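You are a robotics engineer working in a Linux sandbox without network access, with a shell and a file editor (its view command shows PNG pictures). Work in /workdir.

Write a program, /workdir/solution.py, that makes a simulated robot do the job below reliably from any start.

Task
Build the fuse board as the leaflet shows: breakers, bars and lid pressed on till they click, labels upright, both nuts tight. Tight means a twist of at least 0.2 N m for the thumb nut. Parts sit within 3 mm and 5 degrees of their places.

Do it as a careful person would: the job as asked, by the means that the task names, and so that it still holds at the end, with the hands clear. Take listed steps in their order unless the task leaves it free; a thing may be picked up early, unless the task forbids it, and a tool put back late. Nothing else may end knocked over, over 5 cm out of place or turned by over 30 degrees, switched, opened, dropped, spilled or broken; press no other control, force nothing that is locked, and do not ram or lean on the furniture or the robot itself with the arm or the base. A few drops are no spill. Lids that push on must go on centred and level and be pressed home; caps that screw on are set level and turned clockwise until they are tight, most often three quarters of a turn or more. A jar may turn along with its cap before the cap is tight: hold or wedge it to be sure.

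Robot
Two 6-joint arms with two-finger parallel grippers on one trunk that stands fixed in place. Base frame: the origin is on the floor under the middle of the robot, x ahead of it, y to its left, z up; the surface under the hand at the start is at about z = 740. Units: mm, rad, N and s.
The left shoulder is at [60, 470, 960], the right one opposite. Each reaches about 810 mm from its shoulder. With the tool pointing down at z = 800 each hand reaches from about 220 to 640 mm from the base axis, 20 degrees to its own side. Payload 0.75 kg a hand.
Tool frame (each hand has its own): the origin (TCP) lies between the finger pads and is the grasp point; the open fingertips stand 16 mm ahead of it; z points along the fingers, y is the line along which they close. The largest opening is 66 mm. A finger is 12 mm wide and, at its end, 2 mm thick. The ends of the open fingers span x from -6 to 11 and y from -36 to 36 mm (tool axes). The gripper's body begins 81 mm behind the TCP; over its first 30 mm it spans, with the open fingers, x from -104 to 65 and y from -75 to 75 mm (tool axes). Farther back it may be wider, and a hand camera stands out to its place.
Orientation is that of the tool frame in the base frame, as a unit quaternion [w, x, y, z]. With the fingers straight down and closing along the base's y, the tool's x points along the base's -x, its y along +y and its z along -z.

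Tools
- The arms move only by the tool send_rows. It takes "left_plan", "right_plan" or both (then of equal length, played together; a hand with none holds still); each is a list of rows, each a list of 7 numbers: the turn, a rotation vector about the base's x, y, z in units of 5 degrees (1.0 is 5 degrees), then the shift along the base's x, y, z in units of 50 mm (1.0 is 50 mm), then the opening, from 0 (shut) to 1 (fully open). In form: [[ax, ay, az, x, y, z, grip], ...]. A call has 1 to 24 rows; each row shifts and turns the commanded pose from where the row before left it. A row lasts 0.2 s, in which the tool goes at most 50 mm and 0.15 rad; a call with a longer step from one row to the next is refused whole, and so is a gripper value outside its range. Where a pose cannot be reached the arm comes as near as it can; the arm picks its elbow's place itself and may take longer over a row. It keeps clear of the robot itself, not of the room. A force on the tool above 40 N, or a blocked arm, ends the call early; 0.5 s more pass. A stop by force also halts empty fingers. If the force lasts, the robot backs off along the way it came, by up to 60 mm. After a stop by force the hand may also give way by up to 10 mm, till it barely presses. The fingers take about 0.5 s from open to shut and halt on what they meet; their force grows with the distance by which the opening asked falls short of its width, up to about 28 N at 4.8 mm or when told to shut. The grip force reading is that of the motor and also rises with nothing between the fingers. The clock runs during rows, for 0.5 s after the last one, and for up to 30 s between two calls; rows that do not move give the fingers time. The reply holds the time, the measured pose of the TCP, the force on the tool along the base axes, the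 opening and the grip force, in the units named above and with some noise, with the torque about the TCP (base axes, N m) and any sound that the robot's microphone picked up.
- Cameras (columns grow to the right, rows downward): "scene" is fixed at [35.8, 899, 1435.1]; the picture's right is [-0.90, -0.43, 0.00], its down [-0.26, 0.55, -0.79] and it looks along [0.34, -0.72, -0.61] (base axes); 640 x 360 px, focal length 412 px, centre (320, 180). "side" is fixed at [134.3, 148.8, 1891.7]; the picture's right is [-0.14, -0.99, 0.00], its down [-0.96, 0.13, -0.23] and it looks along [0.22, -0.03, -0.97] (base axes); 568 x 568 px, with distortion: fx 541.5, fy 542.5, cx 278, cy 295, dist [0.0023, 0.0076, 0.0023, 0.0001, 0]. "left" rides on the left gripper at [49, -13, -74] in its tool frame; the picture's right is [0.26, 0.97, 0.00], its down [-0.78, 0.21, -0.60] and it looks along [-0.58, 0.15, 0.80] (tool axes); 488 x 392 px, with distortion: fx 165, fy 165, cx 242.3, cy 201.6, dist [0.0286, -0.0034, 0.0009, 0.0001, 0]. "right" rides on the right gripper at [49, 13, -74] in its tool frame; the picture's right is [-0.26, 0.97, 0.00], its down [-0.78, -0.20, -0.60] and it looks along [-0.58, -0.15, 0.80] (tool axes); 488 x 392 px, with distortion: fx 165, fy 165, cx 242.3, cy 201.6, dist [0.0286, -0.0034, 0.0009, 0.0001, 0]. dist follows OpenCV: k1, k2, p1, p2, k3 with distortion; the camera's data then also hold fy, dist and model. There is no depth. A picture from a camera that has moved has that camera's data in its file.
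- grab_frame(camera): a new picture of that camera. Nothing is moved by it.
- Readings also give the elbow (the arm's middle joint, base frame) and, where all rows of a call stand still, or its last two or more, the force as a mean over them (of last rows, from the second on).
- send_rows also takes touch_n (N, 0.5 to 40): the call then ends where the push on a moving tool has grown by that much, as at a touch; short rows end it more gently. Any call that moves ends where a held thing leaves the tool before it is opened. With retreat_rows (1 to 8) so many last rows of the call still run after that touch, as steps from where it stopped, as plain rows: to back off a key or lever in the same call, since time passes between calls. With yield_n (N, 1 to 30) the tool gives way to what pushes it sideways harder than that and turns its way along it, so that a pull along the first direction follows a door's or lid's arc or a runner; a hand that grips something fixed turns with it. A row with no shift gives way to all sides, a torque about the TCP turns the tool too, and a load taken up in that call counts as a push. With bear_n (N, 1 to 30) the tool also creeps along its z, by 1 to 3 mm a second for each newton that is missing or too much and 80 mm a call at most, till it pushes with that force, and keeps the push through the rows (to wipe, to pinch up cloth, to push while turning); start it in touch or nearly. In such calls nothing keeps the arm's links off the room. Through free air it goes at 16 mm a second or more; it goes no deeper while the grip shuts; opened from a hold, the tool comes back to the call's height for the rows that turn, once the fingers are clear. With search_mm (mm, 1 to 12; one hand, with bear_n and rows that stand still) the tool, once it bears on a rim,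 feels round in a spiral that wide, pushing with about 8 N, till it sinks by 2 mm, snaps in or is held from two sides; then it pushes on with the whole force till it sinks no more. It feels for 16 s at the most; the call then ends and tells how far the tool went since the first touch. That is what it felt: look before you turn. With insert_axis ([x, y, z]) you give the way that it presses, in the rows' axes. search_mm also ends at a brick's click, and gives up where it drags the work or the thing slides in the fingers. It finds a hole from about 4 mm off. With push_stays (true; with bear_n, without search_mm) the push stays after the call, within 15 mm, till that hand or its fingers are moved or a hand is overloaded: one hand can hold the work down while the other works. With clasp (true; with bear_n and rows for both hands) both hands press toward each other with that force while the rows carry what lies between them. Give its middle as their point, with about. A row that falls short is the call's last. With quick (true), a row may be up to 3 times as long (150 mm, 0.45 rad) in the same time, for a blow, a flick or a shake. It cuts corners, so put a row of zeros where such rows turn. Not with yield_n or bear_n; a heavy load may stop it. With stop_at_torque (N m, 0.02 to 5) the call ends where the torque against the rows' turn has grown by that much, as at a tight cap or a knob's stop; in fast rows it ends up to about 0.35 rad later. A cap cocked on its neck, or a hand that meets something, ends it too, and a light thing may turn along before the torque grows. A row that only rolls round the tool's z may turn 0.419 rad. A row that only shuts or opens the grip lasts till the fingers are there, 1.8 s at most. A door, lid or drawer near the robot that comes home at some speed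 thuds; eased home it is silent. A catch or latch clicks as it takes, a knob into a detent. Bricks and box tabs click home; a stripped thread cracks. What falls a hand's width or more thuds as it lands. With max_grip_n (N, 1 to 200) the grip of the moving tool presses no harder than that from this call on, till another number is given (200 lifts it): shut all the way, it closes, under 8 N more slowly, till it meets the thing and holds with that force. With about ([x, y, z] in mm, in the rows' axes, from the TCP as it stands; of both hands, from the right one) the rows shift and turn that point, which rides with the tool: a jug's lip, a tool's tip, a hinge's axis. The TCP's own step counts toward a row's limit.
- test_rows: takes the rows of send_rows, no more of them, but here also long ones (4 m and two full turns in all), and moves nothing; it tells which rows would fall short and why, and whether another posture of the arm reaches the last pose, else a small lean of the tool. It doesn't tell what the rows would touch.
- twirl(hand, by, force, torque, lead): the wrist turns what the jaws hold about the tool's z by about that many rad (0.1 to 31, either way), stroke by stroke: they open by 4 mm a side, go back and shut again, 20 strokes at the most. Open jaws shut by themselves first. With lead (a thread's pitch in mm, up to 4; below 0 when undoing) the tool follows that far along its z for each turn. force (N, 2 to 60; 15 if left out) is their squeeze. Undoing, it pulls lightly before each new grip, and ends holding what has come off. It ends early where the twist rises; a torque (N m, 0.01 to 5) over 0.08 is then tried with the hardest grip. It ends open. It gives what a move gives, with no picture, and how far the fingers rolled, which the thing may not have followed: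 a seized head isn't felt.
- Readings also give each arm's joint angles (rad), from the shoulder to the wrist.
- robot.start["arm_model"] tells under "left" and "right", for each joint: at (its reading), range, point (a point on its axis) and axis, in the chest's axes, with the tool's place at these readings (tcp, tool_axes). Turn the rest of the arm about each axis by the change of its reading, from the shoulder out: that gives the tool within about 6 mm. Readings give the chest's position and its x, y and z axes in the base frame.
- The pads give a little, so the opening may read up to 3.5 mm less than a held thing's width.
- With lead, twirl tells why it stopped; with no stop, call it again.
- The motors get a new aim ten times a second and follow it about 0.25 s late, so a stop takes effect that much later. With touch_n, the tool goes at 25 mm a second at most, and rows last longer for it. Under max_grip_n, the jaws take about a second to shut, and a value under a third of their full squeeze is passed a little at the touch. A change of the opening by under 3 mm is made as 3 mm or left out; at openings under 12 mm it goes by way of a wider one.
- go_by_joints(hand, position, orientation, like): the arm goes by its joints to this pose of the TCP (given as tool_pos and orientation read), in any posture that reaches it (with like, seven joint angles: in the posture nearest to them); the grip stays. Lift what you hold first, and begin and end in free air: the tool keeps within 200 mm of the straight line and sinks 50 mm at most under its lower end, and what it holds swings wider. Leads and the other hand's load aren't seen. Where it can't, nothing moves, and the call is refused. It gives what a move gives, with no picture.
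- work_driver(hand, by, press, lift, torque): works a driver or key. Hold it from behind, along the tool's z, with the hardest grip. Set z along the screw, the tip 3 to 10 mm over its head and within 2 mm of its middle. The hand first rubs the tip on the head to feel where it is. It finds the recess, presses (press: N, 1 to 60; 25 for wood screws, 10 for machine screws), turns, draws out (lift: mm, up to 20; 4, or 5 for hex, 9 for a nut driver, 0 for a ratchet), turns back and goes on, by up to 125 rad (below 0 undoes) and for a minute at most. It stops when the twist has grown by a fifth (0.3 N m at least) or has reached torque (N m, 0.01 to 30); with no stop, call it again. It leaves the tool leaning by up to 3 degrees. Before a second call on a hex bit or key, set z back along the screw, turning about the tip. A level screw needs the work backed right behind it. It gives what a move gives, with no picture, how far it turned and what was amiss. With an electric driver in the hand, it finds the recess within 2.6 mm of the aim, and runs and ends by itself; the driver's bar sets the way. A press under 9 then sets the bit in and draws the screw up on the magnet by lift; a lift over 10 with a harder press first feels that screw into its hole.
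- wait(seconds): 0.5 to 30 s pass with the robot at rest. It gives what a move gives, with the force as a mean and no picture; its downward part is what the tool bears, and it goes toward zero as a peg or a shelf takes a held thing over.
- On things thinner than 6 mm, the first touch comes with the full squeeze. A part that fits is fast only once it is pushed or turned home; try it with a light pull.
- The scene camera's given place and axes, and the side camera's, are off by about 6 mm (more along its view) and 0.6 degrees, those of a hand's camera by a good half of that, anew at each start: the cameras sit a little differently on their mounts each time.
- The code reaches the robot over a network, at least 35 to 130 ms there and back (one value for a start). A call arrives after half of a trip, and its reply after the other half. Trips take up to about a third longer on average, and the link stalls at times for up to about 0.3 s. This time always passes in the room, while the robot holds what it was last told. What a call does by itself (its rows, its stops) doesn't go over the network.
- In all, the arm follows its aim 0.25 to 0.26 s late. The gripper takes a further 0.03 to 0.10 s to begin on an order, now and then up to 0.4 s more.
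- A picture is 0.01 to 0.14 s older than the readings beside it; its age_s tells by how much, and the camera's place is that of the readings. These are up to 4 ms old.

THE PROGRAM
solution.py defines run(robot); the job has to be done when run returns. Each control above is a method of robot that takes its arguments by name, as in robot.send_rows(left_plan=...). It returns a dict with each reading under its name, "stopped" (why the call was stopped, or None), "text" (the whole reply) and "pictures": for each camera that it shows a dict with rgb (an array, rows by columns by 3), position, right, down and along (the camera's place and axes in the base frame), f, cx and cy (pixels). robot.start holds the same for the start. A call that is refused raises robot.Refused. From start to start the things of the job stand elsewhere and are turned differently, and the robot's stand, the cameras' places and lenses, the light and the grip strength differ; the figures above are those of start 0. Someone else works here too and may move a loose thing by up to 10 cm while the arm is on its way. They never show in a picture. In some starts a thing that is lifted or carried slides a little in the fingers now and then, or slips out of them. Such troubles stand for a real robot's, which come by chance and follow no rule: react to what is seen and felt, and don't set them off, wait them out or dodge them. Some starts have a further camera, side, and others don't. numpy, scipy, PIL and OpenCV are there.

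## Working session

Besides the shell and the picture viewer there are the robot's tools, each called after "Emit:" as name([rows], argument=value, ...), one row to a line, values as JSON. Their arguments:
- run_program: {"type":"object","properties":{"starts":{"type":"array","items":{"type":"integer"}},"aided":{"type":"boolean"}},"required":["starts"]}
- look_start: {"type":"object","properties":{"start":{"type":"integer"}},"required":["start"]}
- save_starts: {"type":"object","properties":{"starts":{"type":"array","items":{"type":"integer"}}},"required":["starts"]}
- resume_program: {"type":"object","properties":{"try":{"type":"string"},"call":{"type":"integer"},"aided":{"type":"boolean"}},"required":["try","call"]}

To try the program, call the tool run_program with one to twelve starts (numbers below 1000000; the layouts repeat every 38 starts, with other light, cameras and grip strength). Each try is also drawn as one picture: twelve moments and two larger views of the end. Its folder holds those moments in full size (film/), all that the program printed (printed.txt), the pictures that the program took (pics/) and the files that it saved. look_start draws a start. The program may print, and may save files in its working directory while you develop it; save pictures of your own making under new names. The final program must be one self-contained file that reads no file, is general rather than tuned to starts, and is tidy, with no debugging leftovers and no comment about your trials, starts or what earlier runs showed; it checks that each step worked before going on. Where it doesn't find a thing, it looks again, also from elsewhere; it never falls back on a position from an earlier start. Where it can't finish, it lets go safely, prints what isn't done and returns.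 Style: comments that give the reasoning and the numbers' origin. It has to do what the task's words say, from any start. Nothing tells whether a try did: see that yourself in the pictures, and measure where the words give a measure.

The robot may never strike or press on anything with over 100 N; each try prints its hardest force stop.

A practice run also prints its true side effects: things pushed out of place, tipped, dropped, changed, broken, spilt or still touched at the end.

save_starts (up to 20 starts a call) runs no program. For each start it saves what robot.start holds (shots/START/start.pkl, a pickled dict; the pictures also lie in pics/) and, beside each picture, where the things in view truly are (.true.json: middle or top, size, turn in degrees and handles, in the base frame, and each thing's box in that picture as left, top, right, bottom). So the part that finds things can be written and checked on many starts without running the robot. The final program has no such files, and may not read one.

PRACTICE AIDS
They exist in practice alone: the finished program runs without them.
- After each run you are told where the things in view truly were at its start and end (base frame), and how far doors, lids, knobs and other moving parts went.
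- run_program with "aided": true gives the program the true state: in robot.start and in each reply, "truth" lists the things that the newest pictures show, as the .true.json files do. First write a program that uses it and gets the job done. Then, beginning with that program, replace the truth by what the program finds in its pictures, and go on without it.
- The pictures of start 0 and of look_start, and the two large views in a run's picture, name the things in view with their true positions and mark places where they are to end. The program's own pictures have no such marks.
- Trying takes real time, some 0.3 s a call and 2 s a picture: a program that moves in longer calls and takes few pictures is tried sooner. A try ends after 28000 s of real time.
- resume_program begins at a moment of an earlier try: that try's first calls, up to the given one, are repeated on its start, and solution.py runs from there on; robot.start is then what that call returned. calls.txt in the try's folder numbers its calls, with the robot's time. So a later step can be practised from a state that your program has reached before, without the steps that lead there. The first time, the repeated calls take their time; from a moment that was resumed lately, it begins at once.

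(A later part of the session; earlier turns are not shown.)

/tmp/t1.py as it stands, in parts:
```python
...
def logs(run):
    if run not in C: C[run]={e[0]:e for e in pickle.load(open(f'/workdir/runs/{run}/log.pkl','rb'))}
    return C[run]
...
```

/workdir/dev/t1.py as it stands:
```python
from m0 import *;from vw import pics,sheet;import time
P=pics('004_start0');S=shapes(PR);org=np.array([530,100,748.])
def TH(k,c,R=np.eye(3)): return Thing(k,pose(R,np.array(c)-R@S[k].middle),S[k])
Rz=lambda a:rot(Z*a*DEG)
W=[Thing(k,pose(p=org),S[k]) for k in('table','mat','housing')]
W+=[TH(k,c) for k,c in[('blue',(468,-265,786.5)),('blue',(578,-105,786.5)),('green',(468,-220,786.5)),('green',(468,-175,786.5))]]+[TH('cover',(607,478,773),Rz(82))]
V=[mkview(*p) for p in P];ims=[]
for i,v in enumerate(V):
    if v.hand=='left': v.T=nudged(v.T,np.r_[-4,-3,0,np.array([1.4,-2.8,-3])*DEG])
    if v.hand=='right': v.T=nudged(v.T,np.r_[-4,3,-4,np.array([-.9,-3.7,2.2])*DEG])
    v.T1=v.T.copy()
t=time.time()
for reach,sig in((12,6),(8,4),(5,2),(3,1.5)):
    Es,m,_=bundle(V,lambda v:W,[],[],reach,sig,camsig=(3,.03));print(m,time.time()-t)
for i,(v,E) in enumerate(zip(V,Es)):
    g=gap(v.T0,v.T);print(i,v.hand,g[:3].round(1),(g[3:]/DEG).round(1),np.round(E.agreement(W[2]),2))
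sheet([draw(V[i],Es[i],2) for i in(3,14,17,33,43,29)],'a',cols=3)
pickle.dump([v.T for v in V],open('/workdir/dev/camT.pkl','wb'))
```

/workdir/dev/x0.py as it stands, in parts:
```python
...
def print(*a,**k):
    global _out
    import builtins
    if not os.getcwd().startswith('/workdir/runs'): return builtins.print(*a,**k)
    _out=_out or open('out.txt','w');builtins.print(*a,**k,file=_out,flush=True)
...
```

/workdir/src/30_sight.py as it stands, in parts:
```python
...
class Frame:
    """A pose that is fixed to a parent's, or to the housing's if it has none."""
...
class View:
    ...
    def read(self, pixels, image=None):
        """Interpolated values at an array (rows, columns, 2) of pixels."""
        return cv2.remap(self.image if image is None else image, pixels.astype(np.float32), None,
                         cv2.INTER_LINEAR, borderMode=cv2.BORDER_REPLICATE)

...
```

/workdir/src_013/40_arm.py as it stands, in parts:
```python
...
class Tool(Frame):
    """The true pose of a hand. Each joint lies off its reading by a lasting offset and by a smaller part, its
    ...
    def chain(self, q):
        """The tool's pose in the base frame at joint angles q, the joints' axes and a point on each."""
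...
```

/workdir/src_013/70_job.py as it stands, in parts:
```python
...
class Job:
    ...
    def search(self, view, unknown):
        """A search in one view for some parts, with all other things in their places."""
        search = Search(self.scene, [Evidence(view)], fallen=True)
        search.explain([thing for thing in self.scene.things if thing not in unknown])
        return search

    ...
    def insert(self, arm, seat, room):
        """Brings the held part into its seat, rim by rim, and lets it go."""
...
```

```bash
cd /workdir; cat src/30_sight.py; cat /tmp/t1.py; cat dev/lg.sh
```

```text
# ---------------------------------------------------------------- pictures

class Frame:
    """A pose that is fixed to a parent's, or to the housing's if it has none."""

    def __init__(self, local=None, parent=None):
        self.local, self.parent = local, parent

    @property
    def T(self):
        return self.local if self.parent is None else self.parent.T @ self.local

    @property
    def mean(self):
        """All that a correction changes."""
        return self.local

    @mean.setter
    def mean(self, value):
        self.local = value

    def correct(self, step):
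        self.local = nudged(self.local, step)

    def twists(self):
        """How each number of a correction moves this frame: the shift at the origin and the turn, by columns."""
        axes = np.eye(3) if self.parent is None else self.parent.T[:3, :3]
        return np.block([[axes, np.cross(self.T[:3, 3], axes.T).T], [np.zeros((3, 3)), axes]])


class Thing(Frame):
    """A frame with a shape. It is plain if that shape is exact, so that edges which pass behind it are of use."""

    def __init__(self, kind, local=None, parent=None, plain=True):
        super().__init__(local, parent)
        self.kind, self.shape, self.plain = kind, SHAPES[kind], plain

    @property
    def middle(self):
        return place(self.T, self.shape.middle)


def camera_pose(picture):
    """Where a picture's camera is said to be in the base frame, with x to the right, y down and z along."""
    axes = np.array([picture['right'], picture['down'], picture['along']], float).T
    return pose(Rotation.from_matrix(axes).as_matrix(), picture['position'])


class View:
    """One picture, with the frame of its camera and the things that only this picture shows: the fingers."""

    def __init__(self, picture, camera, gain, riders=()):
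        self.raw = np.asarray(picture['rgb'], np.uint8)
        self.height, self.width = self.raw.shape[:2]
        self.camera, self.riders = camera, list(riders)
        self.f = np.array([picture['f'], picture.get('fy', picture['f'])], float)
        self.centre = np.array([picture['cx'], picture['cy']], float)
        self.dist = np.array(picture.get('dist', np.zeros(5)), float)
        self.balance(gain)

    @property
    def T(self):
        return self.camera.T

    def balance(self, gain):
        self.gain = np.asarray(gain, np.float32)
        self.image = cv2.GaussianBlur(self.raw * self.gain, (0, 0), 0.6)

    def freeze(self):
        """Pins the camera and its riders where they are now, so that the picture stays of use later."""
        self.camera = Frame(self.T)
        self.riders = [Thing(rider.kind, rider.T, plain=False) for rider in self.riders]

    def pixels(self, points):
        """Pixels of points in the camera's frame; those far out of view stay out of it."""
        xy = points[..., :2] / np.maximum(points[..., 2:], 1e-3)
        x, y = xy[..., 0], xy[..., 1]
        k1, k2, p1, p2, k3 = self.dist.tolist()
        xx, yy = np.minimum(x * x, 4.5), np.minimum(y * y, 4.5)
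        r2 = np.minimum(xx + yy, 4.5)
        radial = 1 + r2 * (k1 + r2 * (k2 + r2 * k3))
        skew = 2 * np.clip(x * y, -2.25, 2.25)
        (fx, fy), (cx, cy) = self.f.tolist(), self.centre.tolist()
        return np.stack([(x * radial + p1 * skew + p2 * (r2 + 2 * xx)) * fx + cx,
                         (y * radial + p2 * skew + p1 * (r2 + 2 * yy)) * fy + cy], -1)

    def project(self, points):
        return self.pixels(place(inv(self.T), points))

    def slopes(self, pixels):
        """The rays through pixels, as x / z and y / z."""
        K = np.array([[self.f[0], 0, self.centre[0]], [0, self.f[1], self.centre[1]], [0, 0, 1]])
        return cv2.undistortPoints(np.asarray(pixels, float).reshape(-1, 1, 2), K, self.dist)[:, 0]

    def shows(self, pixels, margin=3):
        u, v = pixels[..., 0], pixels[..., 1]
        return (u >= margin) & (v >= margin) & (u <= self.width - 1 - margin) & (v <= self.height - 1 - margin)

    def read(self, pixels, image=None):
        """Interpolated values at an array (rows, columns, 2) of pixels."""
        return cv2.remap(self.image if image is None else image, pixels.astype(np.float32), None,
                         cv2.INTER_LINEAR, borderMode=cv2.BORDER_REPLICATE)

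    def cast_of(self, things):
        """(thing, pose in the camera's frame) for the riders and for those things whose place is known."""
        back = inv(self.T)
        return [(thing, back @ thing.T) for thing in [*things, *self.riders] if thing.local is not None]

    def render(self, things, stride):
        """Pixels of a grid, and the depth, colour and shaded tone that the things should have there."""
        grid = np.stack(np.meshgrid(np.arange(0, self.width, stride), np.arange(0, self.height, stride)), -1)
        depth, _, colour, normal = trace(self.cast_of(things), self.slopes(grid))
        shape = grid.shape[:2]
        return grid, depth.reshape(shape), colour.reshape(shape), self.tones(colour, normal).reshape(*shape, 3)

    def tones(self, colour, normal):
        """Light comes from above: an upright face has about 0.55 of the brightness of a level one."""
        return RGB[colour] * (0.55 + 0.45 * np.clip(normal @ self.T[2, :3], -0.3, 1))[..., None]


def trace(cast, slopes):
    """Depth, index in the cast (-1 for none), colour and normal of what each ray meets first."""
    slopes = slopes.astype(np.float32)
    rays = np.c_[slopes, np.ones(len(slopes), np.float32)]
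    depth = np.full(len(rays), np.inf, np.float32)
    who, colour = np.full(len(rays), -1), np.zeros(len(rays), int)
    normal = np.zeros((len(rays), 3), np.float32)
    for index, (thing, T) in enumerate(cast):
        shape = thing.shape
        corners = place(T, shape.boxes)
        flat = corners[..., :2] / np.maximum(corners[..., 2:], 0.1)
        low, high = flat.min(1), flat.max(1)
        ahead = corners[..., 2] > 0.1
        # A piece that reaches behind the camera may show anywhere, one wholly behind it nowhere.
        low[~ahead.all(1)], high[~ahead.all(1)] = -9, 9
        low[~ahead.any(1)], high[~ahead.any(1)] = 9, -9
        near = np.flatnonzero(((slopes > low.min(0)) & (slopes < high.max(0))).all(1))
        x, y = slopes[near, :1], slopes[near, 1:]
        ray, piece = np.nonzero((x > low[:, 0]) & (x < high[:, 0]) & (y > low[:, 1]) & (y < high[:, 1]))
        ray = near[ray]
        normals = shape.planes[..., :3] @ T[:3, :3].T.astype(np.float32)
        offsets = normals @ T[:3, 3].astype(np.float32) - shape.planes[..., 3]
        for group, faces in ((shape.count[piece] <= 6, 6), (shape.count[piece] > 6, MOST_FACES)):
            r, p = ray[group], piece[group]
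            if not len(r):
                continue
            rate = np.einsum('kfi,ki->kf', normals[p, :faces], rays[r])
            reach = offsets[p, :faces] / np.where(np.abs(rate) < 1e-9, 1e-9, rate)
            entry = np.where(rate < 0, reach, -np.inf)
            face, enter = entry.argmax(1), entry.max(1)
            hits = np.flatnonzero((enter < np.where(rate >= 0, reach, np.inf).min(1)) & (enter > 0)
                                  & (enter < depth[r]))
            hits = hits[np.argsort(-enter[hits])]       # the nearest hit is written last
            r, p = r[hits], p[hits]
            depth[r], who[r], colour[r], normal[r] = enter[hits], index, shape.colour[p], normals[p, face[hits]]
    return depth, who, colour, normal


class Edges:
    """The points on the edges of the sought things that a view should show, and the step in colour at each."""

    def __init__(self, view, things, sought):
        self.view = view
        cast = view.cast_of(things)
        self.cast, self.poses = zip(*cast)
        found = [(np.zeros(0, int), np.zeros(0, int), np.zeros((0, 3)), np.zeros((0, 3)), np.zeros(0))]
        for index, (thing, T) in enumerate(cast):
            if thing not in sought:
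                continue
            shape = thing.shape
            points, eye = place(T, shape.points), inv(T)[:3, 3] - shape.points
            front1, front2 = dot(shape.n1, eye) > 0, dot(shape.n2, eye) > 0
            along = shape.along @ T[:3, :3].T
            run = (along[:, :2] - points[:, :2] * along[:, 2:] / np.maximum(points[:, 2:], 1))
            span = norm(run, axis=1) * shape.lengths * view.f[0] / np.maximum(points[:, 2], 1)
            # Points closer than 2.5 px tell the same, so they are thinned, evenly by the golden ratio.
            spaced = np.arange(len(span)) * 0.618034 % 1 < span / 2.5
            keep = np.flatnonzero(np.where(shape.smooth, front1 != front2, front1 | front2 | shape.hollow)
                                  & spaced & (points[:, 2] > 8) & view.shows(view.pixels(points)))
            found.append((np.full(len(keep), index), keep, points[keep], along[keep], span[keep]))
        who, sample, points, along, span = (np.concatenate(column) for column in zip(*found))
        slopes = points[:, :2] / points[:, 2:]
        across = unit(along[:, :2] - slopes * along[:, 2:])[:, ::-1] * (-1, 1)
        aside = across * 1.0 / view.f[0]
        depth, met, colour, normal = (a.reshape(3, len(who), *a.shape[1:]) for a in
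                                      trace(cast, np.vstack([slopes, slopes - aside, slopes + aside])))
        tones = view.tones(colour[1:], normal[1:])[:, :, None] * GLEAMS[colour[1:], :, None]
        steps = tones[1] - tones[0]
        plain = np.array([t.plain for t in self.cast] + [True])[met[1:]]
        hidden = np.minimum(depth[1], depth[2]) < points[:, 2] * 0.85
        crease = (dot(normal[1], normal[2]) < 0.8) | (np.abs(np.minimum(depth[1], 9e3) - depth[2]) > 6)
        # What lies behind all known things may have any colour, but is at least brighter than a black one.
        sure = (norm(steps[:, 0], axis=1) > 28) & ((met[1:] >= 0).all(0) | (colour[1:] == COLOUR['black']).any(0))
        sure &= (colour[1:] != COLOUR['mirror']).all(0)
        keep = ((depth[0] > points[:, 2] - 0.6) & ((met[1] == who) | (met[2] == who)) & (sure | crease)
                & (plain | (met[1:] == who)).all(0) & ~hidden)
        self.who, self.sample = who[keep], sample[keep]
        self.expected = (unit(steps) * sure[:, None, None])[keep].swapaxes(1, 2).astype(np.float32)
        self.sure = sure[keep]
        same = colour[1] == colour[2]
        self.trust = (np.where(same, np.where(sure, 0.5, 0.2), 1.0) * np.where(sure | same, 1, 0.4))[keep]
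        self.local, self.heading = np.zeros((2, len(self.who), 3))
        for index in np.unique(self.who):
            mine, shape = self.who == index, self.cast[index].shape
            self.local[mine], self.heading[mine] = shape.points[self.sample[mine]], shape.along[self.sample[mine]]

    def now(self):
        """The points and their edges' directions in the camera's frame, at the present poses."""
        back = inv(self.view.T)
        self.poses = [T if thing.local is None else back @ thing.T for thing, T in zip(self.cast, self.poses)]
        T = np.array(self.poses)[self.who]
        return (np.einsum('kij,kj->ki', T[:, :3, :3], self.local) + T[:, :3, 3],
                np.einsum('kij,kj->ki', T[:, :3, :3], self.heading))

    def aim(self):
        """Where the points should show, and the directions along and across their edges there."""
        points, along = self.now()
        start = self.view.pixels(points)
        tangent = unit(self.view.pixels(points + along * 0.2) - start)
        self.across = tangent[:, ::-1] * (-1, 1)
        return points, start, tangent

    def match(self, spread):
        """Looks across each edge, about spread px far, for the strongest near step of the right colour."""
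        view = self.view
        _, start, tangent = self.aim()
        self.target, self.weight = start, np.zeros(len(start))
        if not len(start):
            return
        spread = np.broadcast_to(spread, len(start))[:, None]
        reach = np.ceil(1.3 * spread.max())
        offsets = np.arange(-reach - 1, reach + 1.1, 0.5)
        line = start[:, None] + offsets[:, None] * self.across[:, None]
        profile = sum(view.read(line + tangent[:, None] * k) for k in (-1.2, 0, 1.2)) / 3
        change = profile[:, 2:] - profile[:, :-2]
        size = np.sqrt(dot(change, change))
        towards = (change @ self.expected).max(2)
        strength = np.where(self.sure[:, None], towards * np.clip(towards / (size + 1e-6), 0, 1) ** 2, size)
        # Steps count relative to the brightness, so that a dark edge can stand beside a bright one.
        level = np.sqrt(profile[:, 1:-1] @ np.full(3, 1 / 3) + 20) / 11
        middle, offsets = strength[:, 1:-1], offsets[2:-2]
        peak = ((middle >= strength[:, :-2]) & (middle > strength[:, 2:]) & view.shows(line[:, 2:-2], 1)
                & (np.abs(offsets) <= 1.4 * spread))
        merit = np.sqrt(np.clip(middle / level[:, 1:-1], 0, 30)) * np.exp(-0.5 * (offsets / spread) ** 2)
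        best = np.where(peak, merit, 0).argmax(1)
        k = np.arange(len(best))
        left, top, right = strength[k, best], strength[k, best + 1], strength[k, best + 2]
        shift = offsets[best] + 0.25 * np.clip((left - right) / np.minimum(left - 2 * top + right, -1e-6), -1, 1)
        self.target = start + shift[:, None] * self.across
        # Grain makes steps of up to about 3 grey levels a pixel; from 10 on an edge is beyond doubt.
        self.weight = self.trust * peak[k, best] * np.clip((top / level[k, best + 1] - 3) / 7, 0, 1)

    def errors(self):
        """Each point's distance in px from its match, and how a twist of its thing changes that."""
        points, T = self.now()[0], self.view.T
        pull = self.across * self.view.f
        pull = np.c_[pull, -dot(pull, points[:, :2]) / points[:, 2]] / points[:, 2:] @ T[:3, :3].T
        return (dot(self.view.pixels(points) - self.target, self.across),
                np.c_[pull, np.cross(place(T, points), pull)])

    def agreement(self, thing):
        """How much edge of a thing should show, and how much of it is found within about a pixel."""
        if not len(self.who) or thing not in self.cast or thing.local is None:
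            return np.zeros(2)
        mine = self.who == self.cast.index(thing)
        return np.array([self.trust[mine].sum(),
                         self.weight[mine] @ np.exp(-0.5 * (self.errors()[0][mine] / 0.8) ** 2)])

    def contrast(self, moves, blur):
        """For each move of all points in the camera's frame: how well their steps show in the blurred picture."""
        view, points = self.view, self.aim()[0]
        some = np.flatnonzero(self.sure)
        some = some[::len(some) // 260 + 1]
        soft = cv2.GaussianBlur(view.image, (0, 0), blur)
        pixels, aside = view.pixels(place(moves, points[some]).astype(np.float32)), self.across[some] * blur
        change = view.read(pixels + aside, soft) - view.read(pixels - aside, soft)
        towards = (change.swapaxes(0, 1) @ self.expected[some]).max(2).T
        clear = np.tanh(towards / 50) * (towards ** 2 / (dot(change, change) + 1))
        return (clear * view.shows(pixels)) @ self.trust[some] / max(self.trust[some].sum(), 1e-6)


import sys,pickle,re;sys.path.insert(0,'/workdir/dev')
from h import *
import h,vw,ov,glob
class RR: n=0
h.R=RR;h.log=lambda *a:None
C={}
def logs(run):
    if run not in C: C[run]={e[0]:e for e in pickle.load(open(f'/workdir/runs/{run}/log.pkl','rb'))}
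    return C[run]
def picture(run,n):
    pic=dict(logs(run)[n][4]['pic']);pic['rgb']=cv2.imdecode(pic['rgb'],1);return pic
def held(run,n):
    S,k=pickle.load(open(f'/workdir/runs/{run}/hold/{n}.pkl','rb'));return S,S.hands[k],picture(run,n)
if __name__=='__main__':
  for run in ('013_start3','013_start19','013_start1'):
    for f in sorted(glob.glob(f'/workdir/runs/{run}/hold/*.pkl'),key=lambda f:int(f.split('/')[-1][:-4])):
        n=int(f.split('/')[-1][:-4]);S,k=pickle.load(open(f,'rb'));p=S.hands[k].held
        if p.kind not in('nut','neutral','earth','comb') or n>775: continue
        out=[]
        for G in (np.ones_like(GLEAMS),GLEAMS):
            sol.GLEAMS=G;S,hd,pic=held(run,n);p=hd.held;S.belief.loosen(p,spreads((0.7, 0.2, 0.7), (0.6, 1.2, 0.6)),PADS);L=p.local;t=time.time()
            a=S.see(hd,pic).agreement(p);out.append('%d/%d %.2f %s %.2fs'%(a[1],a[0],a[1]/a[0],d6(gap(L,p.local)),time.time()-t))
        print(run,n,p.kind,*out)
#!/bin/bash
# lg.sh run from to [width]
sed "s/, 'stops so far[^']*'//; s/'stops so far[^']*',* *//" /workdir/runs/$1/out.txt | grep -v '>> \[\]' | awk -v a=$2 -v b=$3 '$1>=a && $1<=b' | sed 's/  */ /g; s/\[ /[/g; s/ \]/]/g; s/(the readings are.*//' | cut -c1-${4:-170}
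```

```bash
cd /workdir; for r in 0 3 19 1; do echo "--- $r"; grep -E '==|!!' runs/013_start$r/out.txt | cut -c1-110; done
```

```text
--- 0
  20 == grommet t 31 wall 107 wait 43 pics 8
  37 == grommet t 89 wall 191 wait 119 pics 12
  50 !! grommet: something is under the grommet
  75 == grommet t 174 wall 310 wait 225 pics 19
 119 !! grommet: the right arm fell short: stopped in row 7 (right hand): the force on the tool passed its lim
 131 !! grommet: the grommet is not where it was
 133 !! grommet: the grommet is not where it was
 136 !! grommet: the grommet is not where it was
 136 !! SKIPPED grommet
 136 == neutral t 316 wall 509 wait 368 pics 32
 142 !! neutral: the neutral is not where it was
 149 !! neutral: the neutral is not where it was
 187 !! neutral: the neutral is not where it was
 196 !! neutral: the orange is not where it was
 198 !! neutral: the neutral is not where it was
 213 !! neutral: the neutral is not where it was
 213 !! SKIPPED neutral
 213 == earth t 732 wall 1102 wait 675 pics 64
 232 !! earth: something is under the earth
 244 !! earth: the right arm fell short: stopped in row 7 (right hand): the force on the tool passed its limit
 257 !! earth: something is under the earth
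 302 !! earth: the earth is not where it was
 317 !! earth: the fingers missed the earth
 317 !! SKIPPED earth
 317 == main t 1085 wall 1595 wait 1039 pics 85
 322 !! main: the main is not where it was
 338 !! main: something is under the main
 349 !! main: the main is not where it was
 406 !! main: the main is not where it was
 412 !! main: the main is not where it was
 414 !! main: the main is not where it was
 414 !! SKIPPED main
 414 == trip t 1446 wall 2033 wait 1334 pics 118
 427 !! trip: the sleeve is not where it was
 435 !! trip: the trip is not where it was
 446 !! trip: the left arm fell short: stopped in row 8 (left hand): the force on the tool passed its limit at
 472 !! trip: the trip is not where it was
 493 !! trip: the trip is not where it was
 500 !! SKIPPED trip
 500 == orange t 1762 wall 2460 wait 1620 pics 144
 532 !! orange: the orange is not where it was
 562 !! ^^^^^^^^^^^^^^^^^^^^^^^^^^^^^^^^^^^^^^^^^^^^^^^^^^^^^^
    t=time.time();r=f(**kw);s.wait_s+=time.time()-t;s.n+=1;s.t=r.get('t',s.t);s.pics+=name=='grab_frame'
 562 !! end t 1972 wall 2700 wait 1796 pics 165
--- 3
  20 == grommet t 31 wall 102 wait 42 pics 8
  38 == grommet t 81 wall 169 wait 105 pics 12
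  61 == grommet t 114 wall 231 wait 163 pics 17
  91 == neutral t 167 wall 303 wait 230 pics 23
  93 !! neutral: the neutral is not where it was
  96 !! neutral: the neutral is not where it was
 110 !! neutral: the neutral is not where it was
 112 !! neutral: the neutral is not where it was
 130 !! SKIPPED neutral
 130 == earth t 275 wall 443 wait 333 pics 33
 170 !! earth: the earth is not where it was
 179 !! earth: the earth is not where it was
 188 !! earth: the earth is not where it was
 195 !! SKIPPED earth
 195 == main t 436 wall 660 wait 507 pics 51
 230 == trip t 503 wall 744 wait 585 pics 57
 254 == orange t 536 wall 793 wait 632 pics 61
 292 == blue t 610 wall 877 wait 708 pics 67
 332 == blue t 690 wall 970 wait 793 pics 73
 369 == green t 762 wall 1065 wait 882 pics 79
 392 == green t 798 wall 1114 wait 928 pics 83
 456 == blank t 896 wall 1267 wait 1071 pics 97
 485 == comb t 941 wall 1339 wait 1141 pics 102
 515 == sleeve t 994 wall 1405 wait 1201 pics 109
 549 == sleeve t 1068 wall 1490 wait 1272 pics 115
 552 !! sleeve: the sleeve is not where it was
 571 == cover t 1111 wall 1537 wait 1316 pics 120
 596 == nut t 1152 wall 1594 wait 1370 pics 126
 598 !! nut: the nut is not where it was
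 600 !! nut: the nut is not where it was
 607 !! nut: the nut is not where it was
 616 !! nut: the nut is not where it was
 618 !! nut: the nut is not where it was
 728 == nut t 1465 wall 2125 wait 1882 pics 146
 748 !! nut: the nut is not to be seen at its seat
 757 !! nut: the nut is not where it was
 843 !! nut: the nut does not go into its seat
 864 !! nut: the nut has turned in the fingers
 880 !! ^^^^^^^^^^^^^^^^^^^^^^^^^^^^^^^^^^^^^^^^^^^^^^^^^^^^^^
    t=time.time();r=f(**kw);s.wait_s+=time.time()-t;s.n+=1;s.t=r.get('t',s.t);s.pics+=name=='grab_frame'
 880 !! end t 1740 wall 2700 wait 2433 pics 178
--- 19
  20 == grommet t 33 wall 108 wait 43 pics 8
  46 == grommet t 96 wall 200 wait 132 pics 14
  65 == grommet t 128 wall 249 wait 178 pics 18
  93 == neutral t 169 wall 306 wait 232 pics 24
 123 == earth t 223 wall 376 wait 296 pics 29
 230 !! earth: the left arm fell short: stopped in row 8 (left hand): the force on the tool passed its limit a
 244 !! SKIPPED earth
 244 == main t 481 wall 769 wait 622 pics 53
 292 == trip t 568 wall 868 wait 711 pics 61
 328 == orange t 627 wall 947 wait 785 pics 67
 369 == blue t 710 wall 1060 wait 892 pics 73
 408 == blue t 786 wall 1149 wait 974 pics 79
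 475 == green t 901 wall 1335 wait 1152 pics 90
 524 == green t 991 wall 1453 wait 1261 pics 98
 561 == blank t 1050 wall 1527 wait 1330 pics 104
 670 !! blank: the left arm can not reach there
 683 !! blank: the left arm can not reach there
 697 !! blank: the left arm can not reach there
 711 !! blank: the left arm can not reach there
 718 !! SKIPPED blank
 718 == comb t 1311 wall 1938 wait 1718 pics 133
 775 == sleeve t 1414 wall 2086 wait 1848 pics 147
 784 !! sleeve: the fingers missed the sleeve
 791 !! sleeve: the fingers missed the sleeve
 823 == sleeve t 1517 wall 2219 wait 1957 pics 155
 827 !! sleeve: the sleeve is not where it was
 835 !! sleeve: the fingers missed the sleeve
 838 !! sleeve: the sleeve is not where it was
 849 !! sleeve: the fingers missed the sleeve
 857 !! sleeve: the fingers missed the sleeve
 860 !! sleeve: the sleeve is not where it was
 865 !! SKIPPED sleeve
 865 == cover t 1611 wall 2305 wait 2033 pics 165
 887 == nut t 1646 wall 2357 wait 2081 pics 171
 977 !! ^^^^^^^^^^^^^^^^^^^^^^^^^^^^^^^^^^^^^^^^^^^^^^^^^^^^^^
    t=time.time();r=f(**kw);s.wait_s+=time.time()-t;s.n+=1;s.t=r.get('t',s.t);s.pics+=name=='grab_frame'
 977 !! end t 1835 wall 2709 wait 2422 pics 182
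--- 1
  20 == grommet t 31 wall 109 wait 43 pics 8
  59 == grommet t 114 wall 244 wait 171 pics 17
  84 == grommet t 150 wall 296 wait 219 pics 23
 109 == neutral t 190 wall 347 wait 266 pics 29
 123 !! neutral: the neutral is not where it was
 130 !! neutral: the neutral is not where it was
 132 !! neutral: the neutral is not where it was
 170 == earth t 315 wall 519 wait 408 pics 42
 204 == main t 382 wall 609 wait 490 pics 47
 252 == trip t 472 wall 738 wait 607 pics 55
 288 == orange t 539 wall 820 wait 683 pics 61
 326 == blue t 612 wall 905 wait 761 pics 67
 364 == blue t 688 wall 998 wait 845 pics 73
 459 == green t 840 wall 1227 wait 1061 pics 91
 503 == green t 923 wall 1352 wait 1177 pics 98
 526 == blank t 956 wall 1403 wait 1226 pics 102
 549 == comb t 993 wall 1451 wait 1272 pics 106
 549 !! comb: no hand can bring the comb to its seat
 549 !! comb: no hand can bring the comb to its seat
 549 !! comb: no hand can bring the comb to its seat
 549 !! comb: no hand can bring the comb to its seat
 549 !! comb: no hand can bring the comb to its seat
 549 !! comb: no hand can bring the comb to its seat
 549 !! SKIPPED comb
 549 == sleeve t 993 wall 1453 wait 1272 pics 106
 568 == sleeve t 1029 wall 1490 wait 1307 pics 111
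 638 !! SKIPPED sleeve
 638 == cover t 1171 wall 1670 wait 1451 pics 123
 684 == nut t 1236 wall 1772 wait 1544 pics 136
 791 !! nut: the left arm fell short: stopped in row 6 (left hand): the held thing left the tool; the commande
 800 !! nut: the fingers missed the nut
 806 !! nut: the fingers missed the nut
 812 !! nut: the fingers missed the nut
 818 !! nut: the fingers missed the nut
 824 !! nut: the fingers missed the nut
 824 !! SKIPPED nut
 824 == nut t 1547 wall 2359 wait 2112 pics 149
 831 !! nut: the fingers missed the nut
 837 !! nut: the fingers missed the nut
 843 !! nut: the fingers missed the nut
 849 !! nut: the fingers missed the nut
 855 !! nut: the fingers missed the nut
 861 !! nut: the fingers missed the nut
 861 !! SKIPPED nut
 861 == lid t 1604 wall 2453 wait 2195 pics 155
 869 !! lid: the fingers missed the lid
 872 !! lid: the lid is not where it was
 889 !! The fuse board is built.
 889 !! end t 1663 wall 2563 wait 2294 pics 160
```

```bash
cd /workdir; cat > /tmp/e1.py <<'EOF'
import sys;sys.path.insert(0,'/tmp')
from t1 import *
tl={'left':Tool(-1,Frame(np.eye(4))),'right':Tool(1,Frame(np.eye(4)))}
for run in ('013_start0','013_start3','013_start19','013_start1'):
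    E=[]
    for n,e in logs(run).items():
        x=e[4]
        if x.get('by')=='travel':
            t=tl[x['arm']];E.append((round(norm(t.chain(x['wanted'])[0][:3,3]-t.chain(x['q'])[0][:3,3]),1),n,x['arm'][0]))
    a=np.array([e[0] for e in E]);print(run,len(a),np.percentile(a,[50,75,90,95]),[e for e in E if e[0]>4][:14])
    s=np.array([float(m) for m in re.findall(r'fixed (\S+)',open(f'/workdir/runs/{run}/out.txt').read())]);print('   share',np.percentile(s*100,[2,5,10,25,50,75]),[(int(l.split()[0]),float(re.search(r'fixed (\S+)',l)[1])) for l in open(f'/workdir/runs/{run}/out.txt') if re.search(r'fixed 0.[0-3]',l)][:14])
EOF
./py /tmp/e1.py; grep -hE 'lies_in|==' runs/013_start{3,19,1}/out.txt | grep -B1 lies_in | grep -v '^--' | sed 's/  */ /g' | cut -c1-75 | paste - - | cut -c1-150 | head -60
```

```text
013_start0 176 [2.5 3.5 4.7 6.7] [(np.float64(4.4), 12, 'r'), (np.float64(12.1), 48, 'r'), (np.float64(5.0), 59, 'r'), (np.float64(4.2), 65, 'l'), (np.float64(4.2), 76, 'l'), (np.float64(6.6), 114, 'r'), (np.float64(4.6), 124, 'r'), (np.float64(5.4), 178, 'l'), (np.float64(6.8), 181, 'l'), (np.float64(4.4), 186, 'r'), (np.float64(12.6), 197, 'r'), (np.float64(4.1), 210, 'r'), (np.float64(4.5), 212, 'l'), (np.float64(7.0), 230, 'r')]
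   share [27.1 30.  32.  37.  51.  61. ] [(41, 0.33), (61, 0.31), (133, 0.36), (140, 0.31), (142, 0.33), (145, 0.33), (159, 0.31), (164, 0.32), (173, 0.31), (179, 0.28), (182, 0.26), (187, 0.32), (209, 0.27), (225, 0.35)]
013_start3 140 [1.9 2.9 4.2 6.6] [(np.float64(4.9), 13, 'l'), (np.float64(5.5), 155, 'r'), (np.float64(5.2), 210, 'l'), (np.float64(6.6), 216, 'l'), (np.float64(10.0), 239, 'l'), (np.float64(5.9), 255, 'l'), (np.float64(4.1), 355, 'l'), (np.float64(4.2), 393, 'r'), (np.float64(4.2), 441, 'l'), (np.float64(4.2), 599, 'l'), (np.float64(5.2), 722, 'l'), (np.float64(12.6), 848, 'r'), (np.float64(10.2), 854, 'r'), (np.float64(13.9), 861, 'r')]
   share [48.4 54.  57.  63.  67.  73. ] [(862, 0.39), (864, 0.33), (880, 0.36)]
013_start19 134 [2.5 3.8 5.6 6.8] [(np.float64(4.8), 3, 'l'), (np.float64(6.1), 159, 'l'), (np.float64(5.1), 226, 'l'), (np.float64(4.4), 251, 'r'), (np.float64(4.1), 293, 'l'), (np.float64(7.3), 312, 'l'), (np.float64(5.0), 392, 'l'), (np.float64(5.9), 409, 'l'), (np.float64(5.5), 411, 'r'), (np.float64(4.7), 525, 'l'), (np.float64(9.1), 545, 'l'), (np.float64(10.0), 570, 'r'), (np.float64(4.5), 637, 'r'), (np.float64(5.7), 725, 'l')]
   share [41.5 50.6 52.3 58.  65.  73.8] [(220, 0.39), (224, 0.37)]
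013_start1 130 [2.2 3.1 4.9 5.8] [(np.float64(4.6), 6, 'r'), (np.float64(5.5), 110, 'r'), (np.float64(5.6), 206, 'r'), (np.float64(4.8), 238, 'l'), (np.float64(8.8), 273, 'l'), (np.float64(4.6), 289, 'l'), (np.float64(5.8), 365, 'l'), (np.float64(5.9), 367, 'r'), (np.float64(6.6), 389, 'l'), (np.float64(5.8), 407, 'l'), (np.float64(8.9), 444, 'l'), (np.float64(5.3), 460, 'l'), (np.float64(4.3), 504, 'l'), (np.float64(5.8), 534, 'r')]
   share [36.2 47.5 53.1 60.  66.  71. ] [(802, 0.36), (808, 0.33), (814, 0.32), (820, 0.34)]
 20 == grommet t 31 wall 102 wait 42 pics 8	 38 lies_in True [-0.8 0.3 0.4][ 0.1 0.3 -0.3]
 38 == grommet t 81 wall 169 wait 105 pics 12	 61 lies_in True [ 0.6 -0.8 -0.3][-0.1 -0.6 -0.1]
 61 == grommet t 114 wall 231 wait 163 pics 17	 91 lies_in True [-0.6 0.4 -0.8][-0.2 -0.5 -0.1]
 392 == green t 798 wall 1114 wait 928 pics 83	 421 lies_in True [-0.3 -2.5 0.7][-0.4 -0.2 -0.3]
 434 lies_in True [-0.1 -2.4 0.7][-0.5 -0.6 0.7]	 485 == comb t 941 wall 1339 wait 1141 pics 102
 506 lies_in True [0.3 0.1 2.1][-0.3 3.4 -1. ]	 515 == sleeve t 994 wall 1405 wait 1201 pics 109
 549 lies_in True [-0.2 -0. -0.5][ 0.6 -0.6 -0.5]	 549 == sleeve t 1068 wall 1490 wait 1272 pics 115
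 571 lies_in True [ 0.5 0.8 -0.2][-1.3 -0.1 4.2]	 571 == cover t 1111 wall 1537 wait 1316 pics 120
 596 lies_in True [-0.4 1.1 0.9][ 0. -0. -0.2]	 596 == nut t 1152 wall 1594 wait 1370 pics 126
 639 lies_in True [ 0. -1.4 6.4][-3.5 0.7 1.6]	 20 == grommet t 33 wall 108 wait 43 pics 8
 46 lies_in True [ 0.3 -0.2 0.2][-0.1 -0.5 -0.1]	 46 == grommet t 96 wall 200 wait 132 pics 14
 65 lies_in True [ 0.4 -0.1 -0.5][ 0. -0.9 -0.4]	 65 == grommet t 128 wall 249 wait 178 pics 18
 93 lies_in True [-1.2 0.6 0.5][ 1.2 -0.8 -0.3]	 123 == earth t 223 wall 376 wait 296 pics 29
 175 lies_in True [-2.9 1.9 4.2][ 4.9 -0.4 5.5]	 187 lies_in False [-1.7 2.1 1.2][4.7 6.6 2.4]
 227 lies_in False [-2.3 4.1 3.3][5.2 2.2 1.1]	 561 == blank t 1050 wall 1527 wait 1330 pics 104
 636 lies_in True [-1.5 0.9 3.4][-1.2 -3.3 -2.8]	 653 lies_in True [-1.2 2.4 3.2][-4.4 -3.2 -1. ]
 718 == comb t 1311 wall 1938 wait 1718 pics 133	 736 lies_in False [ 2.9 1.2 -0.7][ 1.8 -13.5 -0.3]
 766 lies_in True [2.9 0.4 2.3][ 0.1 -4.6 0.6]	 775 == sleeve t 1414 wall 2086 wait 1848 pics 147
 823 lies_in True [ 0.6 -0.3 0.2][-0.4 -0.8 -1.6]	 865 == cover t 1611 wall 2305 wait 2033 pics 165
 887 lies_in True [0.3 0.9 0.9][ 0. -0.2 -0.2]	 887 == nut t 1646 wall 2357 wait 2081 pics 171
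 932 lies_in True [ 0.6 -1.3 10.9][-0.6 -1.8 1.6]	 20 == grommet t 31 wall 109 wait 43 pics 8
 59 lies_in True [-0.4 0.4 0.2][ 0. 0.5 -0.6]	 59 == grommet t 114 wall 244 wait 171 pics 17
 84 lies_in True [-0.6 0.3 -0.8][ 0.5 -0.9 -0.5]	 84 == grommet t 150 wall 296 wait 219 pics 23
 109 lies_in True [-0.8 -0.2 0. ][ 0.3 -0.8 0.2]	 364 == blue t 688 wall 998 wait 845 pics 73
 424 lies_in True [-0.5 1.7 0.7][-0.7 -0.3 -0.3]	 438 lies_in True [-0.3 1.6 0.5][-0.6 -0.4 -0.3]
 549 == sleeve t 993 wall 1453 wait 1272 pics 106	 568 lies_in True [ 0.5 -0.2 -0.1][-0.6 -0.1 -1. ]
 638 == cover t 1171 wall 1670 wait 1451 pics 123	 664 lies_in True [-0.2 1.4 3.3][-0.1 -0.2 0.1]
 684 lies_in True [-1. 0.6 0.8][0. 0.1 0.2]	 684 == nut t 1236 wall 1772 wait 1544 pics 136
 704 lies_in True [ 0.4 -1.1 9.2][-0.6 -2.8 0.5]	
```

```bash
cd /workdir; dev/lg.sh 013_start3 485 515 150; dev/lg.sh 013_start3 170 195 150
```

```text
 485 line err [-1.2 1.1 0.1] 
 485 inserted True
 485 == comb t 941 wall 1339 wait 1141 pics 102
 485 pick comb left cost 19 at [-139.2 10.6 12.4] tilt 0 w 10 pad [0. 75.5 24.] lean 8 > 7 to [-51.4 1.8 31.8] True
 488 look l fixed 0.74 hand [0.7 1.2 -0.1] comb 309/456 moved [-0.1 -0.1 -0.][-0. 0. -0.2] 
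 489 line err [-0.7 1. -0.4] 
 490 line err [-1.3 0.5 0.2] 
 491 holds 8.8 32.9
 493 look l fixed 0.73 hand [-0.1 -0.1 -0.4] comb 58/113 moved [0.8 -0.5 -1.1][-0.1 0.2 0.7] part [1.1 -0.2 40.5][0.1 0.1 0.5]
 493 hold [-0.7 -0.1 0.6][0.3 -0.1 -0.7] refused [-1.4 -0.3 1.7][-0.3 -0.5 -1.]
 494 line err [-0.8 0.5 0.2] part [-0.7 0.4 18.9][-0.3 -0.1 0.1]
 495 look l fixed 0.72 hand [0.1 -0.1 -0.1] comb 55/116 moved [0.5 -0.2 -0.5][-0.1 -0.1 0.3] part [-0.2 0.2 18.4][-0.4 -0.3 0.3]
 495 hold [-0.2 0.1 0.5][-0.1 -0.1 -0.2] refused [-1.5 0.7 2.8][-2.4 -0.6 -0.3]
 496 line err [0.7 1. -1.4] part [0.6 1.1 11.5][0.3 0.2 0.]
 497 line err [-1.4 -1.3 0.1] part [-1.5 -1.4 11.4][0.3 0. -0.2]
 498 line err [0.3 -0.1 1.9] part [0.7 -0.4 1.4][-0.1 -0.2 0.]
 499 look l fixed 0.70 hand [-0.2 -0.2 0.2] comb 48/117 moved [-0.4 -0.7 0.2][-0.6 0.2 -0.1] part [0.3 -0.9 1.6][-0.7 -0. -0.1]
 499 hold [-0.4 0. 0.7][0.2 -0.5 0.1] refused [-1.1 0.2 1.7][1.7 -1.1 0.3]
 502 line err [0.4 -0.4 -0.6] 
 502 inserted False
 503 look l fixed 0.73 hand [0.2 0.3 0.2] comb 113/234 moved [0.4 -0.6 -2.2][-0.6 2.2 -0.5] 
 503 take comb False [-42.2 -0.8 40.2] 81/203 gain 1922/1071 [0. 0. 0.][0. 0. 0.]
 503 take comb False [-42.6 1. 40.8] 83/340 gain 1843/1120 [0. 0. 0.][0. 0. 0.]
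 503 take comb False [-45.3 5.3 46.7] 53/262 gain 1583/1193 [0. 0. 0.][0. 0. 0.]
 503 take comb False [-44.6 -10.1 49.2] 24/269 gain 1278/1067 [0. 0. 0.][0. 0. 0.]
 503 take comb False [-55.6 6. 55.3] 64/243 gain 1120/936 [0. 0. 0.][0. 0. 0.]
 503 take comb False [-58.8 0. 47.9] 14/218 gain 843/838 [0. 0. 0.][0. 0. 0.]
 503 take comb False [-60.3 -11.8 53.6] 1/222 gain 642/580 [0. 0. 0.][0. 0. 0.]
 503 take comb False [-55.6 23.9 55.9] 36/221 gain 748/1191 [0. 0. 0.][0. 0. 0.]
 503 take comb False [-49.3 15.6 63.8] 10/136 gain 652/884 [0. 0. 0.][0. 0. 0.]
 503 take comb True [-44.2 0.8 42.9] 154/280 gain 2085/1187 [0.3 -5.4 -5.4][-3. -4.7 0.2]
 506 look l fixed 0.63 hand [-0.9 -1.2 -0.3] comb 196/349 moved [1.9 0.3 -0.1][-0.1 -7.7 -0.9] 
 506 lies_in True [0.3 0.1 2.1][-0.3 3.4 -1.]
 506 thumb
 509 look l fixed 0.76 hand [0.6 0.5 -0.] comb 143/460 moved [0.5 0.3 -0.5][0.3 -0.5 0.4] 
 510 line err [-0.7 -0.3 1.6] 
 511 press 12 F [3.0, -3.6, 13.8] z 70.6 
 512 press 20 F [12.1, -11.4, 20.1] z 70.1 
 513 >> ['heard: snap']
 513 press 27 F [5.3, -5.2, 24.4] z 69.5 
 515 line err [-0.9 -0.8 -0.8] 
 515 == sleeve t 994 wall 1405 wait 1201 pics 109
 515 pick sleeve right cost 17 at [-150.5 -303.2 19.8] tilt 0 w 16 pad [0. 0. 30.] lean 8 > 8 to [-209.3 -104.1 0.] False
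 170 look l fixed 0.76 hand [0.3 0.5 0.2] earth 97/238 moved [0.8 1.5 -0.][-0.1 -0. 0.9] 
 170 take earth False [-192.5 140.5 16.7] 96/238 gain 206/489 [0. 0. 0.][0. 0. 0.]
 170 !! earth: the earth is not where it was
 170 recover
 170 seek
 172 look l fixed 0.71 hand [-0. 0.1 0.2] 
 175 look l fixed 0.73 hand [0.2 -0.6 0.2] 
 177 look l fixed 0.77 hand [0. 0.3 -0.2] 
 177 take earth False [-192. 142.1 16.7] 180/534 gain 1533/1683 [0. 0. 0.][0. 0. 0.]
 177 take earth True [-192.3 140.9 16.6] 294/533 gain 1835/1667 [-0.7 -0.6 -0.1][0.1 -0. -0.1]
 177 pick earth left cost 13 at [-192.3 140.9 16.6] tilt 0 w 55 pad [0. 0. 22.] lean 38 > 37 to [64.1 -47.8 6.9] True
 179 look l fixed 0.76 hand [0.1 0.1 0.2] earth 95/220 moved [-0.2 -0.5 -0.1][-0. -0. 0.6] 
 179 take earth False [-192.5 140.3 16.5] 95/215 gain 217/475 [0. 0. 0.][0. 0. 0.]
 179 !! earth: the earth is not where it was
 179 recover
 179 seek
 181 look l fixed 0.71 hand [-0.7 -0. -0.2] 
 183 look l fixed 0.69 hand [0.2 -0.8 0.1] 
 186 look l fixed 0.76 hand [0.4 0.5 0.] 
 186 take earth False [-190.7 140.9 16.7] 179/545 gain 1563/1633 [0. 0. 0.][0. 0. 0.]
 186 take earth False [-191.1 141.3 16.7] 188/545 gain 1530/1631 [0. 0. 0.][0. 0. 0.]
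 186 take earth True [-192.3 140.8 16.6] 285/539 gain 1744/1641 [0.5 -0.8 -0.1][0.2 -0.1 1.]
 186 pick earth left cost 16 at [-192.3 140.8 16.6] tilt 0 w 55 pad [0. 0. 22.] lean 38 > 37 to [64.1 -47.8 6.9] True
 188 look l fixed 0.76 hand [0.1 -0.1 0.3] earth 97/224 moved [-0.3 -0.6 -0.1][0.2 0.1 0.2] 
 188 take earth False [-192.6 140.2 16.5] 96/225 gain 233/466 [0. 0. 0.][0. 0. 0.]
 188 !! earth: the earth is not where it was
 188 recover
 188 seek
 190 look l fixed 0.71 hand [0.2 0.4 0.] 
 192 look l fixed 0.69 hand [-0.1 -1.1 -0.2] 
 195 look l fixed 0.78 hand [0.7 0.6 0.3] 
 195 take earth False [-192.3 140.7 16.7] 244/547 gain 1648/1635 [0. 0. 0.][0. 0. 0.]
 195 take earth False [-192.4 141.9 16.7] 152/552 gain 1354/1649 [0. 0. 0.][0. 0. 0.]
 195 take earth False [-192.4 142.2 16.7] 127/552 gain 1177/1649 [0. 0. 0.][0. 0. 0.]
 195 take earth True [-192.3 140.6 16.6] 250/552 gain 1633/1627 [0.5 -1.6 -0.1][0. 0. -1.]
 195 !! SKIPPED earth
 195 recover
 195 == main t 436 wall 660 wait 507 pics 51
 195 pick main right cost 24 at [-173.4 -174.1 17.7] tilt 90 w 44 pad [0. -6. 58.5] lean 30 > 60 to [-162.4 -115.4 0.] False
```

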